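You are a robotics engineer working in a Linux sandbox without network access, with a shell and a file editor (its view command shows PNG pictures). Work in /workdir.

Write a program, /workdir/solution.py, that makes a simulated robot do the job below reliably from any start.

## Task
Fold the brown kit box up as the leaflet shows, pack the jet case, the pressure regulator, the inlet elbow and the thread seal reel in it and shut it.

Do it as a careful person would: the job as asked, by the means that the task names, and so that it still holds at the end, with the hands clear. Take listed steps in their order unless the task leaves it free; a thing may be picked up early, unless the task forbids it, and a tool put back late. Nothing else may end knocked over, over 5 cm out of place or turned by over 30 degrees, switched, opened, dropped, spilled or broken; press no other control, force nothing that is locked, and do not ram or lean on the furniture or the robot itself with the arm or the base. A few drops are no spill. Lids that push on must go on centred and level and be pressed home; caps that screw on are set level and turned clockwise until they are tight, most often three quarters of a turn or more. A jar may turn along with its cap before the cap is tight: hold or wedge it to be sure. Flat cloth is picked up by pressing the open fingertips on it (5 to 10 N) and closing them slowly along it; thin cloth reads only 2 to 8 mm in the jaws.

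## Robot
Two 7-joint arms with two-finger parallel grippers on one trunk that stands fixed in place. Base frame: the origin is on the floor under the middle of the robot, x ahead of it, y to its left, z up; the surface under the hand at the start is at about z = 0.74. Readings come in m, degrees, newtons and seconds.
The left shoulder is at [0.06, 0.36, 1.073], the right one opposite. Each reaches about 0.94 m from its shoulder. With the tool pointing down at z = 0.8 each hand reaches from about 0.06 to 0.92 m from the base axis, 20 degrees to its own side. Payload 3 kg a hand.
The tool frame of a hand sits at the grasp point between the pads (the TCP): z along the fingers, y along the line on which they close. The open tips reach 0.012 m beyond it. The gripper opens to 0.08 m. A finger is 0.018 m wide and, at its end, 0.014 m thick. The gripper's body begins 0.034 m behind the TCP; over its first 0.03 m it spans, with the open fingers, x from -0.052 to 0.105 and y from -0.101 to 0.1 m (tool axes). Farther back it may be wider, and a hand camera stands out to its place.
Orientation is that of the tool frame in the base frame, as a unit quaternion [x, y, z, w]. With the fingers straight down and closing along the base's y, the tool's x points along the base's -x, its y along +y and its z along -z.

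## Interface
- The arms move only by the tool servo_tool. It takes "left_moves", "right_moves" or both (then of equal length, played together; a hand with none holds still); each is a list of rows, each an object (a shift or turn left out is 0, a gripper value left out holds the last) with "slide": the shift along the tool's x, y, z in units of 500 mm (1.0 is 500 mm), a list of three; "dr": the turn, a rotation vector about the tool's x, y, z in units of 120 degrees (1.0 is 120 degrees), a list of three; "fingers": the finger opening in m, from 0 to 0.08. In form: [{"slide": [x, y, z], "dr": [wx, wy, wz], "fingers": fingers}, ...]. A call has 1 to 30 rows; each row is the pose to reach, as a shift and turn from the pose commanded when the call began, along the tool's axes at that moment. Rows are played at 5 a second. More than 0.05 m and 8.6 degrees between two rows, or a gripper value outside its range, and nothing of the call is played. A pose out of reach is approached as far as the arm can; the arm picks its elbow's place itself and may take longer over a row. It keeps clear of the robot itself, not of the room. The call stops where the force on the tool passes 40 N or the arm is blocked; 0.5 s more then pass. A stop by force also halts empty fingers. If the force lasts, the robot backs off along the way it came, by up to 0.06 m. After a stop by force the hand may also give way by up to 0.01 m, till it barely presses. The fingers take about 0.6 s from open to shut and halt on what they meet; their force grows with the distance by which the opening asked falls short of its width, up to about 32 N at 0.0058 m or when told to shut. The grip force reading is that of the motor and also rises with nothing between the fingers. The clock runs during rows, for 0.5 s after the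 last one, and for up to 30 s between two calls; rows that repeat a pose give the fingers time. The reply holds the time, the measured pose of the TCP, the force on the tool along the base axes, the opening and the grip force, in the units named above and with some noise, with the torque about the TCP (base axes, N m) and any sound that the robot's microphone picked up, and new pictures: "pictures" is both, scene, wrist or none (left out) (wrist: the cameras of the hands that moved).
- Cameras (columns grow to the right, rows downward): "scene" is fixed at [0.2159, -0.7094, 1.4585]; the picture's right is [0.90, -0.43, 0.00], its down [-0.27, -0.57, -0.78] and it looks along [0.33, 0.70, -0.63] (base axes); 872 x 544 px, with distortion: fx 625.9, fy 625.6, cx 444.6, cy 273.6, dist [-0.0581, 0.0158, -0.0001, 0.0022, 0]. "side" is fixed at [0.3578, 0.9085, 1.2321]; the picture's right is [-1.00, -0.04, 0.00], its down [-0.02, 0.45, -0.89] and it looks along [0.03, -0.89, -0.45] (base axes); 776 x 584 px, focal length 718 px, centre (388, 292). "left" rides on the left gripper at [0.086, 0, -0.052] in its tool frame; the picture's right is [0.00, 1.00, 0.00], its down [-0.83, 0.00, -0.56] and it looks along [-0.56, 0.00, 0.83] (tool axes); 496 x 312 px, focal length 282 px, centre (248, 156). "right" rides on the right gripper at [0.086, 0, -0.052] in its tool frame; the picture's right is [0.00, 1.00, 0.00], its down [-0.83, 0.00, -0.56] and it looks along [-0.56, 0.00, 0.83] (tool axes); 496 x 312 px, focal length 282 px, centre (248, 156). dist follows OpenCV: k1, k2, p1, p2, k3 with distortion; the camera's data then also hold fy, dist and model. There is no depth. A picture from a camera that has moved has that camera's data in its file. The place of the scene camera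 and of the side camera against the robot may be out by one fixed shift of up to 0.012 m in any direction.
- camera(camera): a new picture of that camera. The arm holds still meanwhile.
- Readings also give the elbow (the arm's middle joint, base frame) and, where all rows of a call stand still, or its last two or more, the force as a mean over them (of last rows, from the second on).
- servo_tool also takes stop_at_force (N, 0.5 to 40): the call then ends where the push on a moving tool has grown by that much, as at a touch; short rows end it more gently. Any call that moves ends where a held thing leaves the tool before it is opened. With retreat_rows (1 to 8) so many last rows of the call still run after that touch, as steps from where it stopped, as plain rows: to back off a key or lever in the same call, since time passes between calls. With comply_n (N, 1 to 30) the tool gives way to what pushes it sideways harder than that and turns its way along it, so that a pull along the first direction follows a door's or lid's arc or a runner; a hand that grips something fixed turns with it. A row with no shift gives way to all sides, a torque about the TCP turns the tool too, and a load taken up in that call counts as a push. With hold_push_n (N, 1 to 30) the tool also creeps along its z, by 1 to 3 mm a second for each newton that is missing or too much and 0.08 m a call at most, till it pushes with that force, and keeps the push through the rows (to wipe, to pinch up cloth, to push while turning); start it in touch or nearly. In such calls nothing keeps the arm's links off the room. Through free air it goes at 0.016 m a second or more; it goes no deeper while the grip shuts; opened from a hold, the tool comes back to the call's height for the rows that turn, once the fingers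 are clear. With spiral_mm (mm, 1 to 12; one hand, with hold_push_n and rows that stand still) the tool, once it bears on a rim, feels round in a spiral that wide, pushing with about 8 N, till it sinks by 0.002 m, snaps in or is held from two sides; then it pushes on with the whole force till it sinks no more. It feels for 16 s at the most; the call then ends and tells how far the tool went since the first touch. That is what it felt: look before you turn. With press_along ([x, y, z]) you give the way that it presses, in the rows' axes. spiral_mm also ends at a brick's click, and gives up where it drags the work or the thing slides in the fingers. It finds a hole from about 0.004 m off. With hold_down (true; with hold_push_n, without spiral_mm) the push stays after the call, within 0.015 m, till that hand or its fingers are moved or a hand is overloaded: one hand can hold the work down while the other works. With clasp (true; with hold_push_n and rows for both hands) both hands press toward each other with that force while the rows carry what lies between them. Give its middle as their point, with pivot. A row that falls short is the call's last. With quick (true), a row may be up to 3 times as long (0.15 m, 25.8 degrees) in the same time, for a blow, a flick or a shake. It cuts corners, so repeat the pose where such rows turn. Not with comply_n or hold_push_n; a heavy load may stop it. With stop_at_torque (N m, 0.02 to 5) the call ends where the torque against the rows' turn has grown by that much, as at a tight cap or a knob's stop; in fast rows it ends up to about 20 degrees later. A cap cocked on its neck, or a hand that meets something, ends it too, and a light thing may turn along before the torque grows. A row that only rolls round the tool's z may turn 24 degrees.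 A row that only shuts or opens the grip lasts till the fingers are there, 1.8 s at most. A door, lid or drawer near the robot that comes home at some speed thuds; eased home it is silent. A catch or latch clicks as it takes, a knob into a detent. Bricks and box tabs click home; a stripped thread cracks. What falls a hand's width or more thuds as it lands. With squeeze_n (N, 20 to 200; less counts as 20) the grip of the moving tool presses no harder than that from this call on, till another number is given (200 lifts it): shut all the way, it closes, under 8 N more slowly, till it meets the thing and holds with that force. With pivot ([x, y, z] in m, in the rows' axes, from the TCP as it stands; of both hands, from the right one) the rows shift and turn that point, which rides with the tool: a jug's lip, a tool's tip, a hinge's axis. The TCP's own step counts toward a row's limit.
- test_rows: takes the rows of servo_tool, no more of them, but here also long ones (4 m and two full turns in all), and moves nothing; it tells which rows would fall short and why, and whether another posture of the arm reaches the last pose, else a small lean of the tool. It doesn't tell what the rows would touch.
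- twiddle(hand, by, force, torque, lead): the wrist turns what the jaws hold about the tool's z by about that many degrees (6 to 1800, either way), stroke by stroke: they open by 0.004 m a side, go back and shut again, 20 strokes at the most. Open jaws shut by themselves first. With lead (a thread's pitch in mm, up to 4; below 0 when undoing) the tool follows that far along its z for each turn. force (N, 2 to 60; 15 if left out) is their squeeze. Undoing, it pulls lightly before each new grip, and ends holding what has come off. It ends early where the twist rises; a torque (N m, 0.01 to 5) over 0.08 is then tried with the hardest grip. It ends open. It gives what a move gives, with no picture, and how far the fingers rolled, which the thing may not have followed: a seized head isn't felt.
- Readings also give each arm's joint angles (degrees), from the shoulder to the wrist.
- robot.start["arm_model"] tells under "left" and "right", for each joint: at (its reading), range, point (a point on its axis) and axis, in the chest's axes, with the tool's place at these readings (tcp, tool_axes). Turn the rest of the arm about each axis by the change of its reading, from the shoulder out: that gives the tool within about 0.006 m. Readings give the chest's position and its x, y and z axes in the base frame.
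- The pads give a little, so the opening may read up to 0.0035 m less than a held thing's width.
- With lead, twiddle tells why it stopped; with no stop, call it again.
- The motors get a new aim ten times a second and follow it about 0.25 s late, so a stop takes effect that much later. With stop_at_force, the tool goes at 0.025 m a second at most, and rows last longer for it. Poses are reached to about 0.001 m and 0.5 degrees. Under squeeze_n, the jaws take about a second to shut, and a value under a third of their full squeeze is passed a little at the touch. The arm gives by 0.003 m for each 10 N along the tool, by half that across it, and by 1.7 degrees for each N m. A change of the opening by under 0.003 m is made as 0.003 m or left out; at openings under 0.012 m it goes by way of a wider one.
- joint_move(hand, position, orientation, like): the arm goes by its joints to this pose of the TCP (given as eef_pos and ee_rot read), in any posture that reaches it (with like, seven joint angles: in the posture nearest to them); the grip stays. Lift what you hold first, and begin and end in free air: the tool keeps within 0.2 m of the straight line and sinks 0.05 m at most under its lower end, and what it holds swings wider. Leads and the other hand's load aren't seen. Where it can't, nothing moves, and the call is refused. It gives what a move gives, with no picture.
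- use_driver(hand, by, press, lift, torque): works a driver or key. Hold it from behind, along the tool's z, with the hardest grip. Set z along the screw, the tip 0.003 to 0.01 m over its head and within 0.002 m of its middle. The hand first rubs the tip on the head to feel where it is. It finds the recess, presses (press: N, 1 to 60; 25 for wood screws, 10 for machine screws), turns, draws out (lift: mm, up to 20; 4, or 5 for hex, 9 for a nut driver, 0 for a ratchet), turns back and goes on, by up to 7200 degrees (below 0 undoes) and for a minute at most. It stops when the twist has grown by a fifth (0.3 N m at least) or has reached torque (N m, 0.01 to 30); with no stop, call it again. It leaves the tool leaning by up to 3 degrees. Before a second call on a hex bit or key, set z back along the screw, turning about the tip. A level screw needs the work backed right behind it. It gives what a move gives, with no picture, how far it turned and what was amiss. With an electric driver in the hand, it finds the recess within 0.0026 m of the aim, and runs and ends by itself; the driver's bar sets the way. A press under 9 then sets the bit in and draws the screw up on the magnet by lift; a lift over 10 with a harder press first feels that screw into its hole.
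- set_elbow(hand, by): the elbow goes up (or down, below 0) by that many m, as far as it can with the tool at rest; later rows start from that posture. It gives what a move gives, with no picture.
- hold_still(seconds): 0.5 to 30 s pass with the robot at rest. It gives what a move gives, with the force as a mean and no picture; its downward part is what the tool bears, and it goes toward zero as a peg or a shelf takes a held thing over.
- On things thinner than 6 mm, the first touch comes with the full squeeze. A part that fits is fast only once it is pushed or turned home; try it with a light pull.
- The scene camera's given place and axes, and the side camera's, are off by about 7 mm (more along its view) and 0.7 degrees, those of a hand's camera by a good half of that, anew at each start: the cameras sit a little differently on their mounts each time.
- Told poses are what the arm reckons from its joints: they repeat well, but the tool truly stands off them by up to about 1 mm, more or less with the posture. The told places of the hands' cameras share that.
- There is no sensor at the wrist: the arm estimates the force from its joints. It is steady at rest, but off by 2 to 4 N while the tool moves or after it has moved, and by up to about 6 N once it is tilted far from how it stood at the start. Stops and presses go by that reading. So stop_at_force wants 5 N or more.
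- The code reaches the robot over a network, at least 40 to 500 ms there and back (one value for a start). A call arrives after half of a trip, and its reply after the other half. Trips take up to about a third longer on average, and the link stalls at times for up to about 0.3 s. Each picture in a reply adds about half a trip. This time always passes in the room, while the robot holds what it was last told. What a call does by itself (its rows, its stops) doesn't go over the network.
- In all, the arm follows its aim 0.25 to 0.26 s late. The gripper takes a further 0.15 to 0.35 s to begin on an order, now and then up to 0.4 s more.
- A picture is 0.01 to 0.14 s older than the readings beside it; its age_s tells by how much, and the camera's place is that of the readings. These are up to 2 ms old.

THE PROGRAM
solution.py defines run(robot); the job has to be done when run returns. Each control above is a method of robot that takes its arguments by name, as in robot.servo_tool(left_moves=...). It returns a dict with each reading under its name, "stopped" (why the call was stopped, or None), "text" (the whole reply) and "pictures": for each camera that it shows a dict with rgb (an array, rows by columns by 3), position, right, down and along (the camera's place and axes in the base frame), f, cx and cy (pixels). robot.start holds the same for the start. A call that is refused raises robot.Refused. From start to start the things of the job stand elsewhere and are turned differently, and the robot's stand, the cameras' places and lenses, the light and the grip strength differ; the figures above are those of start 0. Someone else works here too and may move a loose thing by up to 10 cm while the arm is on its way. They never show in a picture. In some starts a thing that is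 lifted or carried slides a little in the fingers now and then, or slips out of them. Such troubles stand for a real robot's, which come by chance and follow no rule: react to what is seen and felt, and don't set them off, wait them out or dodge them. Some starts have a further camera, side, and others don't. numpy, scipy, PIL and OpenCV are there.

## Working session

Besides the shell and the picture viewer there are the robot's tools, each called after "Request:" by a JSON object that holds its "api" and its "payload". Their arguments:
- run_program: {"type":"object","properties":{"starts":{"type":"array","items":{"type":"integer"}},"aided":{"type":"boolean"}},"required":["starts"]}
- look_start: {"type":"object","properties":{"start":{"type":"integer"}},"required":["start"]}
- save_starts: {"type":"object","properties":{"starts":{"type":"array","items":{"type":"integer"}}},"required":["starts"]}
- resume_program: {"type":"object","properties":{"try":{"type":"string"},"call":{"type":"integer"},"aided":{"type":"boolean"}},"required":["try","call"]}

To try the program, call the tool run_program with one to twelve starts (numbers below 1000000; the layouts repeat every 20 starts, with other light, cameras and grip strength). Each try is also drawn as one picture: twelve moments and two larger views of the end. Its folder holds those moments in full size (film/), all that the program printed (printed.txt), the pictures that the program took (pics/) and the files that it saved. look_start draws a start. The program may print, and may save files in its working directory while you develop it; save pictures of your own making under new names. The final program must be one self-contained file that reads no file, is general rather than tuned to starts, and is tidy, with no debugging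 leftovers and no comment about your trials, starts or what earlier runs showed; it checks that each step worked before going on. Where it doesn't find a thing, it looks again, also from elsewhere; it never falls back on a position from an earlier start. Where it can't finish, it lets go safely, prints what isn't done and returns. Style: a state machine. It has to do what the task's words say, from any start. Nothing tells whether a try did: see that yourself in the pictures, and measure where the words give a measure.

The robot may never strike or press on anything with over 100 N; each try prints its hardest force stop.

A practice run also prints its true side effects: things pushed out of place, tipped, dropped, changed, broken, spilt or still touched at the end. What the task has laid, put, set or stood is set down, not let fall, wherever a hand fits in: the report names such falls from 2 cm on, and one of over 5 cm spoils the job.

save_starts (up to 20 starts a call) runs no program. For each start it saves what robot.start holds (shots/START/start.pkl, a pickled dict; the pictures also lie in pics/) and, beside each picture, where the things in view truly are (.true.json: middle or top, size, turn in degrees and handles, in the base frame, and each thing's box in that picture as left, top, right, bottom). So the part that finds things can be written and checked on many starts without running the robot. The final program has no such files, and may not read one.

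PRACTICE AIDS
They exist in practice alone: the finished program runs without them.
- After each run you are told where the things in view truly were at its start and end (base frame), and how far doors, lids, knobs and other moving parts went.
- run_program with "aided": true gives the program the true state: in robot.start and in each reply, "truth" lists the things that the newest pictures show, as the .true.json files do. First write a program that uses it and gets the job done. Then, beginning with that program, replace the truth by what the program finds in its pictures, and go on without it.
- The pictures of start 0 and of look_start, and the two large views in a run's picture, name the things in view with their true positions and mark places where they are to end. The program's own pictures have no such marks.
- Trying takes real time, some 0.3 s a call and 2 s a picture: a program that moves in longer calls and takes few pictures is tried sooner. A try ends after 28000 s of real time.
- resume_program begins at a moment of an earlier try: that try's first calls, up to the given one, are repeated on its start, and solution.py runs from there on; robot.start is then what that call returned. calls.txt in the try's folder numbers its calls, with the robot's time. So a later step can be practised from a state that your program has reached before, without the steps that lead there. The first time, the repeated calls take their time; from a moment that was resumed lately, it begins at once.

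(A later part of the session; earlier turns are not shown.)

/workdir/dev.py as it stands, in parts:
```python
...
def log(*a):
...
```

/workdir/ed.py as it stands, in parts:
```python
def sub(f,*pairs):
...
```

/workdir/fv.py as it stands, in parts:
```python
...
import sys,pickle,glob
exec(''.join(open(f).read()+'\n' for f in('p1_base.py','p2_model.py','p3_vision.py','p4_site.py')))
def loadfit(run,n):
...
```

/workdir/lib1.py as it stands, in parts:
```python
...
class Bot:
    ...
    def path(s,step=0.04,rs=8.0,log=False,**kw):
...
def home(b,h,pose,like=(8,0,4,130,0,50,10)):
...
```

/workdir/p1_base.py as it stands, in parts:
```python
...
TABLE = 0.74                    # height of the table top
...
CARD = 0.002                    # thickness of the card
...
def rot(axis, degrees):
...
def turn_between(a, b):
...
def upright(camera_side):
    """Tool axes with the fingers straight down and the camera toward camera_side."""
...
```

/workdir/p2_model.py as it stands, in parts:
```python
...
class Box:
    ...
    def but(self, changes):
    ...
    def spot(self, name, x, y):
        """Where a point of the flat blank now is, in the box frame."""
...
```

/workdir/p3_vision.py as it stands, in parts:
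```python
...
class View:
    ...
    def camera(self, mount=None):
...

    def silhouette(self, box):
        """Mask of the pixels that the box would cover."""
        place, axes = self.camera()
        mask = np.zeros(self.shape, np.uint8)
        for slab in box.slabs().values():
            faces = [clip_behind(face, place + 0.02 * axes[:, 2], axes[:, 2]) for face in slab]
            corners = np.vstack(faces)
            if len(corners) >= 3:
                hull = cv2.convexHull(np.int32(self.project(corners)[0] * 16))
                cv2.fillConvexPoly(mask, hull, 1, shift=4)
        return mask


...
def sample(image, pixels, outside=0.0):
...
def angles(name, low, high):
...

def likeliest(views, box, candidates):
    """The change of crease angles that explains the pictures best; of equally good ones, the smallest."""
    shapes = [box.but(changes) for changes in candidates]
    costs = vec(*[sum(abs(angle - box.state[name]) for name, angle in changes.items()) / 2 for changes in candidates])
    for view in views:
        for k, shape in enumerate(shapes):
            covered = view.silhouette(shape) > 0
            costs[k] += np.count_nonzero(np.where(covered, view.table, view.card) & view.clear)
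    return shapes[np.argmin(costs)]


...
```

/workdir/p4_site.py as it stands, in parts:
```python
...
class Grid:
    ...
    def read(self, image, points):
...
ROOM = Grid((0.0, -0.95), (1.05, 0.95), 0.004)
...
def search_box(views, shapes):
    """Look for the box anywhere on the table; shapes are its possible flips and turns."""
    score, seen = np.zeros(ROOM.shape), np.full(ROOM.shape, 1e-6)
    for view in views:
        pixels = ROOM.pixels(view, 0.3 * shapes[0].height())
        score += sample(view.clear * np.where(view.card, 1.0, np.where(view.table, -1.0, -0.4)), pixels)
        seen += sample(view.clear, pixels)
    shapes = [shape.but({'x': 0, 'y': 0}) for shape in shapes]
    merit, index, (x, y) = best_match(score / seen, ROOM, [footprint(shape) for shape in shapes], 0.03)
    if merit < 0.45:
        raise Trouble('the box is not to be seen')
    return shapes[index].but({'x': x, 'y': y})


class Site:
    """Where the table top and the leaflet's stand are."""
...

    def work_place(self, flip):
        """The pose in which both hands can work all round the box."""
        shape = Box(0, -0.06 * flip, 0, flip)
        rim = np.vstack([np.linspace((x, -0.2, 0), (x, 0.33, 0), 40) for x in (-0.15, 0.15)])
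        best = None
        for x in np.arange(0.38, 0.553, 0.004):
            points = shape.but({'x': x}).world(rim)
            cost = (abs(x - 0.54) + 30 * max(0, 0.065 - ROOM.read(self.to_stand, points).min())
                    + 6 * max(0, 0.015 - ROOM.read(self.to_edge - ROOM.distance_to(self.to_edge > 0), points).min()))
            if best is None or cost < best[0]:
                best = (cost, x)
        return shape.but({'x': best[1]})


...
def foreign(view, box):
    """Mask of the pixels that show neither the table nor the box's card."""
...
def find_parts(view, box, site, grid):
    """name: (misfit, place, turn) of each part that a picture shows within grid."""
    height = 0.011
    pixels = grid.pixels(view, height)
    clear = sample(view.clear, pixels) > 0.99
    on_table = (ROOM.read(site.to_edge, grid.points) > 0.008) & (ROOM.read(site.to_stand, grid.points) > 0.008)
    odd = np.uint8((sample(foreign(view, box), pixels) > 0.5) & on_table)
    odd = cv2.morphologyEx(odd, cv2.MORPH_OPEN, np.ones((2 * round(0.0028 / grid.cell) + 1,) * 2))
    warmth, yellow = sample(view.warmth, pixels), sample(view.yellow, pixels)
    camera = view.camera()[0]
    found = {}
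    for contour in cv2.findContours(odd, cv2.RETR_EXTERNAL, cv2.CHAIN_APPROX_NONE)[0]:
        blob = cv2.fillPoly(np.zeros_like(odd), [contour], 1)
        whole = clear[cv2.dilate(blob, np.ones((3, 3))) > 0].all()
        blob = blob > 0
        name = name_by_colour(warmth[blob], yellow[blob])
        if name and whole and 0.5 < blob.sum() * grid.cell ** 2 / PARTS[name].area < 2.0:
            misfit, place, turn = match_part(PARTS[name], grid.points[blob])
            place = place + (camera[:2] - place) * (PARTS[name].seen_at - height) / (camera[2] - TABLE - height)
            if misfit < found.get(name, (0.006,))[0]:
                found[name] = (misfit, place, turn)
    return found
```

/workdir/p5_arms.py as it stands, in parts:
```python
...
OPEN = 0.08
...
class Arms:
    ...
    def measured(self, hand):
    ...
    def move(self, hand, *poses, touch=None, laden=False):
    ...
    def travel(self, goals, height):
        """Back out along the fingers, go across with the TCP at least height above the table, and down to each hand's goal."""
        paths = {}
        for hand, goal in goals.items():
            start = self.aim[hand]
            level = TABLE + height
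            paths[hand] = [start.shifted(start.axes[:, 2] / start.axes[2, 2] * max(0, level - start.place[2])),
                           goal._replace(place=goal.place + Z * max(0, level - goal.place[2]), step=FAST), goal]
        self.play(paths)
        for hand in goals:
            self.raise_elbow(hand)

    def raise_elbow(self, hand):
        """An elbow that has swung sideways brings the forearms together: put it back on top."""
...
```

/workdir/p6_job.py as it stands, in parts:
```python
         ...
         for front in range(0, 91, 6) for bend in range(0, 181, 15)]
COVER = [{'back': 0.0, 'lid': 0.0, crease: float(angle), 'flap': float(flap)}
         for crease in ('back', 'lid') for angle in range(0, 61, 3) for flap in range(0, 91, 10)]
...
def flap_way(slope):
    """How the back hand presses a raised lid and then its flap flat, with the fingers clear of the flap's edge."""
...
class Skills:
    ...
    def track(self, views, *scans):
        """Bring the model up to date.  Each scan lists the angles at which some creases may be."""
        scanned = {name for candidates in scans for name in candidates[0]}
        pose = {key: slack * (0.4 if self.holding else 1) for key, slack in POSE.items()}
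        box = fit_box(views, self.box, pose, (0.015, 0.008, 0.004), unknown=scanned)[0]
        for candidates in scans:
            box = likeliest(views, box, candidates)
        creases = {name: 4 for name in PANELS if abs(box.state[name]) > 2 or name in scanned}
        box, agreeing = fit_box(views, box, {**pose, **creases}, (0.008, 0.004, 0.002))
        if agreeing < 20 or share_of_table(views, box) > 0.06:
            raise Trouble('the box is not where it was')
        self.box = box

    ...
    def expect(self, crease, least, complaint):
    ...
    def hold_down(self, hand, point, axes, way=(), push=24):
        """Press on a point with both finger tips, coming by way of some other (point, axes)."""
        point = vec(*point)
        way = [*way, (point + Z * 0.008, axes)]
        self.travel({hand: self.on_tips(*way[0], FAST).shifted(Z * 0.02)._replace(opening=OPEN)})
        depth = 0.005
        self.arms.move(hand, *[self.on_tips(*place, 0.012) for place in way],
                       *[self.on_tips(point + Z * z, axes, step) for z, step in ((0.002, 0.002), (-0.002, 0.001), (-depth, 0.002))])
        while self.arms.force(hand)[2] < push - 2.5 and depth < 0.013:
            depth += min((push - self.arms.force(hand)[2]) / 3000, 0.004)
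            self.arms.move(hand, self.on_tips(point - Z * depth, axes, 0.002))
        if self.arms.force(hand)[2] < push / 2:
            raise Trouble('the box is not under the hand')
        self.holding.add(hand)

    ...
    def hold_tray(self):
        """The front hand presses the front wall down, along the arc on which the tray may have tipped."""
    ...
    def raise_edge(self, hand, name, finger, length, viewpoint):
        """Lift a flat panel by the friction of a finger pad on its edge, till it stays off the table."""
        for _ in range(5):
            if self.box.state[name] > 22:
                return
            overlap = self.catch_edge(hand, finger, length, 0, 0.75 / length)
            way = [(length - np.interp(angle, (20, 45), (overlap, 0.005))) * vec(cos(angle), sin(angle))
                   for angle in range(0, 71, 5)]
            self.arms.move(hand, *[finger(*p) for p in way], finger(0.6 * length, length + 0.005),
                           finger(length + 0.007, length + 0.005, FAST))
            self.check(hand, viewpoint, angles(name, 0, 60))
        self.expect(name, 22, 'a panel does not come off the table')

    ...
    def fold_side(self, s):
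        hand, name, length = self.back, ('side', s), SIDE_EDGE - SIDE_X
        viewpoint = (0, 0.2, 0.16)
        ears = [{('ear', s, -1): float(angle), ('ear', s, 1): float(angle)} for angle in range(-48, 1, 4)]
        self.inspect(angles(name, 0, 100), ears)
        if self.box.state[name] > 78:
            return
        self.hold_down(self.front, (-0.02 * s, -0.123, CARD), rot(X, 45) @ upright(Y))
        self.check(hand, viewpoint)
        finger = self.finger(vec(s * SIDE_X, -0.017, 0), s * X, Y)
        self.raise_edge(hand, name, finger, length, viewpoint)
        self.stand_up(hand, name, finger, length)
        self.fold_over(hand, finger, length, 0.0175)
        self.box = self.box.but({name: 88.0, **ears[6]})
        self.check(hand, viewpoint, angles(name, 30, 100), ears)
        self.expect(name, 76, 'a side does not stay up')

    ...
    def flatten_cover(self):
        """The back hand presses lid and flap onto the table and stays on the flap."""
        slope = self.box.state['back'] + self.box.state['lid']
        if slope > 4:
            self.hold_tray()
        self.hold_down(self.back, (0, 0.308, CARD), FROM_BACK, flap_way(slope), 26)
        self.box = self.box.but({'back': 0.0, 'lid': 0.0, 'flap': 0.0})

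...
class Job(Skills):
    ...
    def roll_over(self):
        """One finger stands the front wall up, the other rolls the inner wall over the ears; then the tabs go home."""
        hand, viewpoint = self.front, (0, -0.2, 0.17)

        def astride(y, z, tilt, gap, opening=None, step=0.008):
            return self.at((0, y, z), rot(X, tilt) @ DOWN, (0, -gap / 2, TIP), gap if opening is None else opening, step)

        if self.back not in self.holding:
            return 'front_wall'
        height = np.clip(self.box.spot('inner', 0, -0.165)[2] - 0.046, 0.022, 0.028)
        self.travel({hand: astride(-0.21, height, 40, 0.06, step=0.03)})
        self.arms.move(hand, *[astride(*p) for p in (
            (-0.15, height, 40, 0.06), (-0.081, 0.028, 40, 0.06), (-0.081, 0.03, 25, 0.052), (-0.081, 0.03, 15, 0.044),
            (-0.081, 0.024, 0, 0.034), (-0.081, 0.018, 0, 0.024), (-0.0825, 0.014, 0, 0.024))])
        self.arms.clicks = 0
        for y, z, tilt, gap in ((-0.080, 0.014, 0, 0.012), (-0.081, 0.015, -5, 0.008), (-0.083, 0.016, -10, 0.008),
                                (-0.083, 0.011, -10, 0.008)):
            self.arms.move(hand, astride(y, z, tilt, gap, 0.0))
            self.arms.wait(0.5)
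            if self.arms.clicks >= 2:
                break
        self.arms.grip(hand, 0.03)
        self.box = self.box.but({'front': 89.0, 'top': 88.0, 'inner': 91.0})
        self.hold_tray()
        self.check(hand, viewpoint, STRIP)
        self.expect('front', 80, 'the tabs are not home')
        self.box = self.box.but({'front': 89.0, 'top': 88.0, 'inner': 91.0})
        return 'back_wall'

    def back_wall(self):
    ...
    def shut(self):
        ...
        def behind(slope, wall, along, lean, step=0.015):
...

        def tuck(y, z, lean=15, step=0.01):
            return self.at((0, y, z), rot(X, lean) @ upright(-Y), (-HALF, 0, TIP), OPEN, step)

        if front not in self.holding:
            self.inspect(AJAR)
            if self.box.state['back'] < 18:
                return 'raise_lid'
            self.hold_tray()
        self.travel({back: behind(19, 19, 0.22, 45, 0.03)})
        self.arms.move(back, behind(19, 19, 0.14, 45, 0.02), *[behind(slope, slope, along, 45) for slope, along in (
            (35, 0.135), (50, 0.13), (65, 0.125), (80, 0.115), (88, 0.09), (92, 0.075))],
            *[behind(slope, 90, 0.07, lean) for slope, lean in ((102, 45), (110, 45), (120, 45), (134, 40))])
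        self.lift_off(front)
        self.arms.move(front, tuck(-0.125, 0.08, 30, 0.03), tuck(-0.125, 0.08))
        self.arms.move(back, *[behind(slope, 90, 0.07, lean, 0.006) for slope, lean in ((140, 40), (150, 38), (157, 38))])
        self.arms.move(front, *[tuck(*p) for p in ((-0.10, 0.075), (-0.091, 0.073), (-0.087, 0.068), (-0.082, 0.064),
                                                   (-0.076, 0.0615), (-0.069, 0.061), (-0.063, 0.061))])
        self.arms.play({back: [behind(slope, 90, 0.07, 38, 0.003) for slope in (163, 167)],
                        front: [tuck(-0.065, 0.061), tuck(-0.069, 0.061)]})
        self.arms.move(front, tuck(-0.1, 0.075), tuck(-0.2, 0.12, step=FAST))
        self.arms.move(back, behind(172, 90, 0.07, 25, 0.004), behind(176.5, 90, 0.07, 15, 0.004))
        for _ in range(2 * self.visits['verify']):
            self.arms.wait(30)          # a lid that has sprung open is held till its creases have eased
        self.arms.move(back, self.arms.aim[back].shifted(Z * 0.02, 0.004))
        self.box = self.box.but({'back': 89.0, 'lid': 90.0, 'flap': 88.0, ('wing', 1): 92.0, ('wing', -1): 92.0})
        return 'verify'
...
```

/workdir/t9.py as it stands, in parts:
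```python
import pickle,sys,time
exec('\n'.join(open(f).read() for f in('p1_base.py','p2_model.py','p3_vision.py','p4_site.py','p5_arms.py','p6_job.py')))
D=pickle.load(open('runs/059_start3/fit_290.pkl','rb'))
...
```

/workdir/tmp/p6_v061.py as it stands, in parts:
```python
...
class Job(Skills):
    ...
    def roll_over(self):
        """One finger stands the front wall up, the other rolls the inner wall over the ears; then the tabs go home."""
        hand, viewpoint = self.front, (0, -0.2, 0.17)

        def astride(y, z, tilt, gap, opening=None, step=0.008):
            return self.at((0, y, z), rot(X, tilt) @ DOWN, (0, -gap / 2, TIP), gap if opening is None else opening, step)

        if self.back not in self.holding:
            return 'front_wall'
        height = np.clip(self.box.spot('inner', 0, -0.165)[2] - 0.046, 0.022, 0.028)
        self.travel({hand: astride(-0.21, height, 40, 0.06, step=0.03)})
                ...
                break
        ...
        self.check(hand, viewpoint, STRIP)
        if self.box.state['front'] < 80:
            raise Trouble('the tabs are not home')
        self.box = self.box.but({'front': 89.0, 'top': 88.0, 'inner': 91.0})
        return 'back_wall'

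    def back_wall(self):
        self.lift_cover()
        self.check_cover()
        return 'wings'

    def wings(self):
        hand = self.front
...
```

```bash
cd /workdir && for d in runs/06[34]_start*; do echo $d; sed -n '/STATE roll_over/,/STATE back/p' $d/log.txt | grep -vE 'STATE|fit' | sed -n 2,13p | sed -E 's/ q\[[^]]*\]//; s/ [LR][A-Z]+=[0-9]+//g; s/^ +//; s/  +/ /g; s/\[ /[/g; s/#[0-9]+ t[0-9]+ (s [lr] )?//; s/\[[^ ]+ ([^ ]+) +([^ ]+) *\] F\[[^ ]+ +([^ ]+) +([^ ]+) *\]/y\1 z\2 F\3,\4/; s/txt //' | cut -c1-60 | tr '\n' '|' ; echo; done
```

```text
runs/063_start12
y-68.2 z28.5 F3.9,4.6 w24.4 IW=59 FW=90 WT=99|y-74.7 z30.2 F-3.9,8.6 w7.6 IW=109 WT=72|y-74.5 z30. F-0.4,3.5 w8.0 IW=104 WT=76|y-74.3 z30.2 F4.2,3.8 w9.2 IW=98 WT=83|['heard: click, click']|y-74.9 z29.8 F2.1,0. w29.6|y-67.2 z109.9 F1.6,-1. w80.0|y-76.4 z67.6 F0.8,12.2 w80.0|y-76.3 z67.5 F0.4,19.8 w80.0|y-199.3 z182.3 F1.5,-0.6 w0.0|
runs/063_start19
y-67.1 z29.1 F4.4,4.9 w23.1 IW=61 FW=90 WT=99|y-70.8 z30. F3.8,5. w15.2 IW=84 WT=83|y-73.8 z29.6 F0.2,7.1 w8.3 IW=104 WT=76|y-73.8 z29.5 F2.4,4.2 w9.6 IW=98 WT=83|['heard: click, click']|y-74. z29.5 F-0.3,0.5 w30.3|y-67.4 z110.3 F-0.2,1.2 w80.0|y-75.9 z68.4 F-0.4,13.6 w80.0|y-75.9 z68.3 F-0.7,18.6 w80.0|y-75.7 z68.2 F-0.6,24. w80.0|y-199.2 z182.7 F0.3,1.1 w0.0|
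runs/063_start7
t l y-195. z50.7 F-1.9,-0.1 w60.5|['left hand out of reach, approached as far as the arm can: |y-67.5 z28.6 F4.9,6.1 w24.9 IW=61 FW=90 WT=99|y-71.2 z28.9 F5.8,4.7 w17.2 IW=76 WT=89|y-74.1 z30.4 F4.1,7.1 w9.9 IW=108 WT=70|y-74.8 z30. F2.7,7.8 w9.7 IW=102 WT=79|y-74.7 z29.9 F-0.1,20.2 w9.7|y-74.6 z30.4 F1.,1.5 w30.1 IW=99|y-67. z110.3 F0.6,1.1 w80.1|y-76.7 z68.2 F0.2,15. w80.1 WT=84 IW=95|['heard: click, click']|y-76.7 z68.1 F0.1,20.7 w80.1|
runs/063_start9
y-67.4 z28.7 F3.5,3. w24.7 IW=60 FW=90 WT=99|y-69.9 z29.2 F5.,3.9 w16.0 IW=80 WT=86|y-73.5 z30.9 F5.6,6.9 w8.1 IW=109 WT=71|y-73.2 z30.4 F3.7,4.2 w9.5 IW=101 WT=79|y-73.2 z30.4 F1.1,17.3 w9.7|y-72.9 z31.1 F1.2,-0.5 w30.1|y-67.1 z110.2 F-0.6,-2.1 w79.9|y-76. z67.7 F0.5,11.4 w79.9 WT=84 IW=95|['heard: click, click']|y-75.9 z67.5 F0.3,19.1 w79.9|y-75.8 z67.5 F0.4,21.7 w79.9|y-199.9 z182.5 F1.9,-1.5 w0.0|
runs/064_start0

runs/064_start1
y-67.9 z28.4 F1.5,4.3 w24.1 IW=60 FW=90 WT=99|y-70.8 z29.1 F2.7,5.5 w15.8 IW=82 WT=84|y-74.4 z30. F-0.4,7.7 w7.9 IW=109 WT=72|y-74.2 z29.6 F0.8,6.1 w9.7 IW=101 WT=79|y-74.2 z29.5 F-2.5,19.2 w9.7|y-73.9 z32. F-1.4,1.6 w30.6 WT=77|y-67.1 z110.1 F1.4,0.8 w79.9|y-75.6 z68.1 F-0.3,16.4 w79.9 WT=84 IW=95|['heard: click, click']|y-75.4 z68. F-0.2,22. w79.9|y-75.9 z74.8 F-0.7,1.1 w79.9|y-199.4 z182.6 F-0.,-0.7 w0.0|
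runs/064_start2
y-67.5 z29. F3.9,5.3 w24.1 IW=60 FW=90 WT=99|y-73.6 z30.1 F-1.5,8. w7.5 IW=105 WT=75|y-73.5 z29.9 F1.3,5. w7.8 IW=102 WT=79|y-73.2 z30.6 F6.1,4.2 w9.2 IW=97 WT=83|['heard: click, click']|y-72.9 z32.2 F0.3,0.1 w30.3|y-67.7 z111.1 F0.3,1.2 w79.6|y-76.4 z67.7 F0.7,12.6 w79.6|y-76.4 z67.6 F0.5,20.6 w79.6|y-76.7 z73.7 F0.7,0.4 w79.6|y-200. z183. F-0.5,-0.2 w0.0|
runs/064_start4
y-67.6 z28.9 F5.6,6.6 w24.6 IW=60 FW=90 WT=99|y-73.2 z30.5 F-0.7,10.4 w7.6 IW=109 WT=72|y-72.9 z30.2 F4.2,6.9 w8.0 IW=105 WT=76|y-73.1 z29.9 F6.,4.2 w9.4 IW=101 WT=79|y-73.1 z29.9 F3.5,18.3 w9.4|y-72.7 z32.7 F0.2,-0.7 w30.4 IW=107 WT=71|["right hand out of reach, approached as far as the arm can:|y-71.7 z99.9 F2.6,-1.7 w80.0|y-82.1 z62.9 F-1.9,28.4 w80.0|y-81.6 z66.3 F-0.2,0.4 w79.8|y-204.8 z172.7 F1.8,0. w0.0 WT=51 IW=62|TROUBLE roll_over the tabs are not home ['roll_over', 'expec|
```

```bash
cd /workdir && cat > tmp/e.py <<'EOF'
from ed import *
# 1 vision
sub('p3_vision.py',
'''    def silhouette(self, box):''',
'''    def ground(self):
        """Where each pixel's ray meets the plane of the table top."""
        place, axes = self.camera()
        flat = (np.stack(np.indices(self.shape)[::-1], -1) - self.middle) / self.focal
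        rays = flat @ axes[:, :2].T + axes[:, 2]
        return place + rays * (TABLE - place[2]) / np.minimum(rays[..., 2:], -0.01)

    def silhouette(self, box):''',
'''def likeliest(views, box, candidates):''','''def likeliest(views, box, candidates, site):''',
'''    for view in views:
        for k, shape in enumerate(shapes):
            covered = view.silhouette(shape) > 0
            costs[k] += np.count_nonzero(np.where(covered, view.table, view.card) & view.clear)
''','''    for view in views:
        bare = site.is_bare(view.ground())      # elsewhere, other things may have the colour of the card
        surely_card, surely_not = view.card & bare, np.where(bare, view.table, ~view.card)
        for k, shape in enumerate(shapes):
            costs[k] += np.count_nonzero(np.where(view.silhouette(shape), surely_not, surely_card) & view.clear)
''')
sub('p4_site.py',
'''    def work_place(self, flip):''',
'''    def is_bare(self, points):
        return (ROOM.read(self.to_edge, points) > 0.008) & (ROOM.read(self.to_stand, points) > 0.008)

    def work_place(self, flip):''',
'''    on_table = (ROOM.read(site.to_edge, grid.points) > 0.008) & (ROOM.read(site.to_stand, grid.points) > 0.008)
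    odd = np.uint8((sample(foreign(view, box), pixels) > 0.5) & on_table)
''','''    odd = np.uint8((sample(foreign(view, box), pixels) > 0.5) & site.is_bare(grid.points))
''')
# 2 resync
sub('p5_arms.py',
'''        for hand in goals:
            self.raise_elbow(hand)
''','''        for hand, goal in goals.items():
            now = self.measured(hand)
            if np.linalg.norm(now.place - goal.place) > 0.0025 or np.linalg.norm(turn_between(now.axes, goal.axes)) > 1.5:
                self.aim[hand] = now
                self.move(hand, goal)
            self.raise_elbow(hand)
''')
sub('p6_job.py',
'box = likeliest(views, box, candidates)','box = likeliest(views, box, candidates, self.site)',
# 4
'''        for _ in range(5):
            if self.box.state[name] > 22:''','''        for _ in range(7):
            if self.box.state[name] > 22:''',
'''(-0.02 * s, -0.123, CARD), rot(X, 45) @ upright(Y))''','''(-0.02 * s, -0.123, CARD), rot(X, 45) @ upright(Y), push=29)''',
'''FROM_BACK, flap_way(slope), 26)''','''FROM_BACK, flap_way(slope), 29)''',
'''push - 2.5 and depth < 0.013''','''push - 2.5 and depth < 0.015''',
# 5
'''def tuck(y, z, lean=15, step=0.01)''','''def tuck(y, z, lean=19, step=0.01)''',
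'''(120, 45), (134, 40))])''','''(120, 45), (134, 42))])''',
'''[behind(slope, 90, 0.07, lean, 0.006) for slope, lean in ((140, 40), (150, 38), (157, 38))]''','''[behind(slope, 90, 0.07, 42, 0.006) for slope in (140, 150, 157)]''',
'''behind(slope, 90, 0.07, 38, 0.003)''','''behind(slope, 90, 0.07, 42, 0.003)''',
# 3
'''        height = np.clip(self.box.spot('inner', 0, -0.165)[2] - 0.046, 0.022, 0.028)
        self.travel({hand: astride(-0.21, height, 40, 0.06, step=0.03)})
        self.arms.move(hand, *[astride(*p) for p in (
            (-0.15, height, 40, 0.06), (-0.081, 0.028, 40, 0.06), (-0.081, 0.03, 25, 0.052), (-0.081, 0.03, 15, 0.044),
            (-0.081, 0.024, 0, 0.034), (-0.081, 0.018, 0, 0.024), (-0.0825, 0.014, 0, 0.024))])
        self.arms.clicks = 0
''','''        if self.box.state['front'] < 80:
            self.arms.clicks = 0
        if self.box.state['top'] + self.box.state['inner'] > 85:
            height, span = 0.026, OPEN      # the upper finger has to pass over an inner wall that is already rolled
        else:
            height, span = np.clip(self.box.spot('inner', 0, -0.165)[2] - 0.046, 0.022, 0.028), 0.06
        self.travel({hand: astride(-0.21, height, 40, span, step=0.03)})
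        self.arms.move(hand, *[astride(*p) for p in (
            (-0.15, height, 40, span), (-0.081, 0.028, 40, span), (-0.081, 0.03, 25, 0.052), (-0.081, 0.03, 15, 0.044),
            (-0.081, 0.024, 0, 0.034), (-0.081, 0.018, 0, 0.024), (-0.0825, 0.014, 0, 0.024))])
''',
'''        self.expect('front', 80, 'the tabs are not home')
        self.box = self.box.but({'front': 89.0, 'top': 88.0, 'inner': 91.0})
        return 'back_wall'
''','''        if self.box.state['front'] < 80 or (self.arms.clicks < 2 and self.visits['roll_over'] < 3):
            print('The tabs have not clicked home.')
            return 'roll_over'
        self.box = self.box.but(LOCKED)
        return 'back_wall'
''',
'''        self.box = self.box.but({'front': 89.0, 'top': 88.0, 'inner': 91.0})
        self.hold_tray()''','''        self.box = self.box.but(LOCKED)
        self.hold_tray()''',
'''COVER = [''','''LOCKED = {'front': 89.0, 'top': 88.0, 'inner': 91.0}
COVER = [''')
EOF
python3 -c "import sys; sys.path.insert(0,'.'); exec(open('tmp/e.py').read())"
cat > tmp/t.py <<'EOF'
import sys,pickle,glob,zlib,base64
sys.argv=['x']
exec(open('fv.py').read().split("if __name__")[0])
def site_of(run):
    S=pickle.loads(zlib.decompress(base64.b64decode(open(sorted(glob.glob(f'runs/{run}/state_*_ears.b64'))[-1]).read())))
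    s=Site.__new__(Site); s.__dict__.update(S['site']); return s
names = [('ear', s, e) for e in (-1, 1) for s in (1, -1)]
for run in ['064_start0','064_start1','064_start2','064_start4','063_start7','063_start9','063_start12','063_start19']:
    site=site_of(run); L=open(f'runs/{run}/log.txt').read().split('\n')
    ns=[int(l.split()[0][1:]) for i,l in enumerate(L) if ' fit ' in l and [x for x in L[:i] if 'STATE' in x][-1].endswith('ears')]
    for n in ns:
        d,V,b0,b=loadfit(run,n)
        box=b
        for name in names: box=likeliest(V,box.but({name:0.0}),angles(name,-48,95),site)
        T=d['T']; print(run,n,[(round(b.state[k]),round(box.state[k])) for k in names],{k[:-4]:round(v['now']) for k,v in T.items() if k.endswith('ear')})
EOF
python3 tmp/t.py
```

```text
064_start0 177 [(-33, -33), (-35, -33), (-33, 0), (-48, -33)] {'right front': -34, 'left front': -33, 'right back': 0, 'left back': 0}
064_start0 218 [(87, 45), (87, 15), (87, 0), (-48, 6)] {'right front': 83, 'left front': 84, 'right back': 0, 'left back': 0}
064_start0 236 [(87, 36), (87, 24), (93, 90), (30, 36)] {'right front': 83, 'left front': 84, 'right back': 0, 'left back': 0}
064_start0 239 [(87, 45), (87, 18), (93, 0), (-48, 9)] {'right front': 83, 'left front': 84, 'right back': 0, 'left back': 0}
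064_start1 139 [(-20, -21), (-23, -21), (-18, 0), (-22, -21)] {'left front': -23, 'right front': -20, 'left back': 0, 'right back': 0}
064_start1 180 [(87, 48), (87, 15), (87, 0), (87, 9)] {'left front': 83, 'right front': 83, 'left back': 0, 'right back': 0}
064_start2 192 [(-26, -27), (-31, -30), (-24, 0), (-31, -30)] {'left front': -32, 'right front': -26, 'left back': 0, 'right back': 0}
064_start2 233 [(87, 45), (87, 12), (87, 0), (87, 9)] {'left front': 83, 'right front': 83, 'left back': 0, 'right back': 0}
064_start4 140 [(-19, -18), (-23, -21), (-21, 0), (-22, -21)] {'right front': -20, 'left front': -23, 'left back': 0, 'right back': 0}
064_start4 181 [(87, 45), (87, 15), (87, 0), (87, 9)] {'right front': 82, 'left front': 83, 'left back': 0, 'right back': 0}
063_start7 139 [(-33, -33), (-33, -33), (-33, 0), (-31, -30)] {'left back': 0, 'left front': -34, 'right front': -33, 'right back': 0}
063_start7 179 [(87, 45), (87, 12), (87, 0), (87, 9)] {'left back': 0, 'left front': 84, 'right front': 84, 'right back': 0}
063_start9 177 [(-26, -27), (-34, -33), (-27, 0), (-32, -33)] {'left front': -34, 'right front': -27, 'left back': 0, 'right back': 0}
063_start9 217 [(87, 48), (87, 12), (87, 0), (87, 12)] {'left front': 84, 'right front': 84, 'left back': 0, 'right back': 0}
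063_start12 149 [(-31, -30), (-29, -30), (-33, 0), (-29, -27)] {'left front': -30, 'right front': -32, 'left back': 0, 'right back': 0}
063_start12 189 [(87, 45), (87, 15), (87, 0), (87, 9)] {'left front': 83, 'right front': 83, 'left back': 0, 'right back': 0}
063_start19 136 [(-29, -30), (-34, -33), (-30, 0), (-33, -33)] {'left front': -34, 'right front': -30, 'left back': 0, 'right back': 0}
063_start19 176 [(87, 45), (87, 12), (87, 0), (87, 9)] {'left front': 84, 'right front': 84, 'left back': 0, 'right back': 0}
```

```bash
cd /workdir && sed -i 's/box=likeliest(V,box.but({name:0.0}),angles/box=likeliest(V,box.but({name:87.0 if b.state["ear",1,-1]>60 else -28.0}),angles/' tmp/t.py && python3 tmp/t.py | cut -c1-80; python3 build.py max=2 && timeout 500 python3 mock.py 0 2>&1 | tail -5
```

```text
064_start0 177 [(-33, -33), (-35, -33), (-33, -27), (-48, -33)] {'right front': 
064_start0 218 [(87, 87), (87, 87), (87, 87), (-48, 87)] {'right front': 83, 'le
064_start0 236 [(87, 87), (87, 87), (93, 90), (30, 87)] {'right front': 83, 'lef
064_start0 239 [(87, 87), (87, 87), (93, 87), (-48, 87)] {'right front': 83, 'le
064_start1 139 [(-20, -21), (-23, -21), (-18, -27), (-22, -21)] {'left front': -
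064_start1 180 [(87, 87), (87, 87), (87, 87), (87, 87)] {'left front': 83, 'righ
064_start2 192 [(-26, -27), (-31, -30), (-24, -27), (-31, -30)] {'left front': -
064_start2 233 [(87, 87), (87, 87), (87, 87), (87, 87)] {'left front': 83, 'righ
064_start4 140 [(-19, -18), (-23, -21), (-21, -27), (-22, -21)] {'right front': 
064_start4 181 [(87, 87), (87, 87), (87, 87), (87, 87)] {'right front': 82, 'lef
063_start7 139 [(-33, -33), (-33, -33), (-33, -27), (-31, -30)] {'left back': 0,
063_start7 179 [(87, 87), (87, 87), (87, 87), (87, 87)] {'left back': 0, 'left f
063_start9 177 [(-26, -27), (-34, -33), (-27, -27), (-32, -33)] {'left front': -
063_start9 217 [(87, 87), (87, 87), (87, 87), (87, 87)] {'left front': 84, 'righ
063_start12 149 [(-31, -30), (-29, -30), (-33, -27), (-29, -27)] {'left front': 
063_start12 189 [(87, 87), (87, 87), (87, 87), (87, 87)] {'left front': 83, 'rig
063_start19 136 [(-29, -30), (-34, -33), (-30, -27), (-33, -33)] {'left front': 
063_start19 176 [(87, 87), (87, 87), (87, 87), (87, 87)] {'left front': 84, 'rig
#0 t0 STATE survey;#6 t4 STATE calibrate;#18 t16 STATE clear;#29 t32 STATE clear;#40 t50 STATE clear;#51 t68 STATE clear;#51 t68 STATE near_side;#80 t120 STATE shift;#90 t140 STATE shift;#93 t143 STATE far_side;#122 t192 STATE ears;#170 t286 STATE ears;#175 t295 STATE front_wall;#194 t330 STATE roll_over;#208 t358 STATE back_wall;#251 t443 STATE wings;#302 t528 STATE flap;#342 t599 STATE pack;#355 t624 STATE pack;#368 t648 STATE pack;#381 t671 STATE pack;#394 t692 STATE pack;#394 t692 STATE raise_lid;#429 t756 STATE shut;#439 t784 STATE verify;The box is folded, packed and shut.
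time 789.1999999999988 pics 69
```

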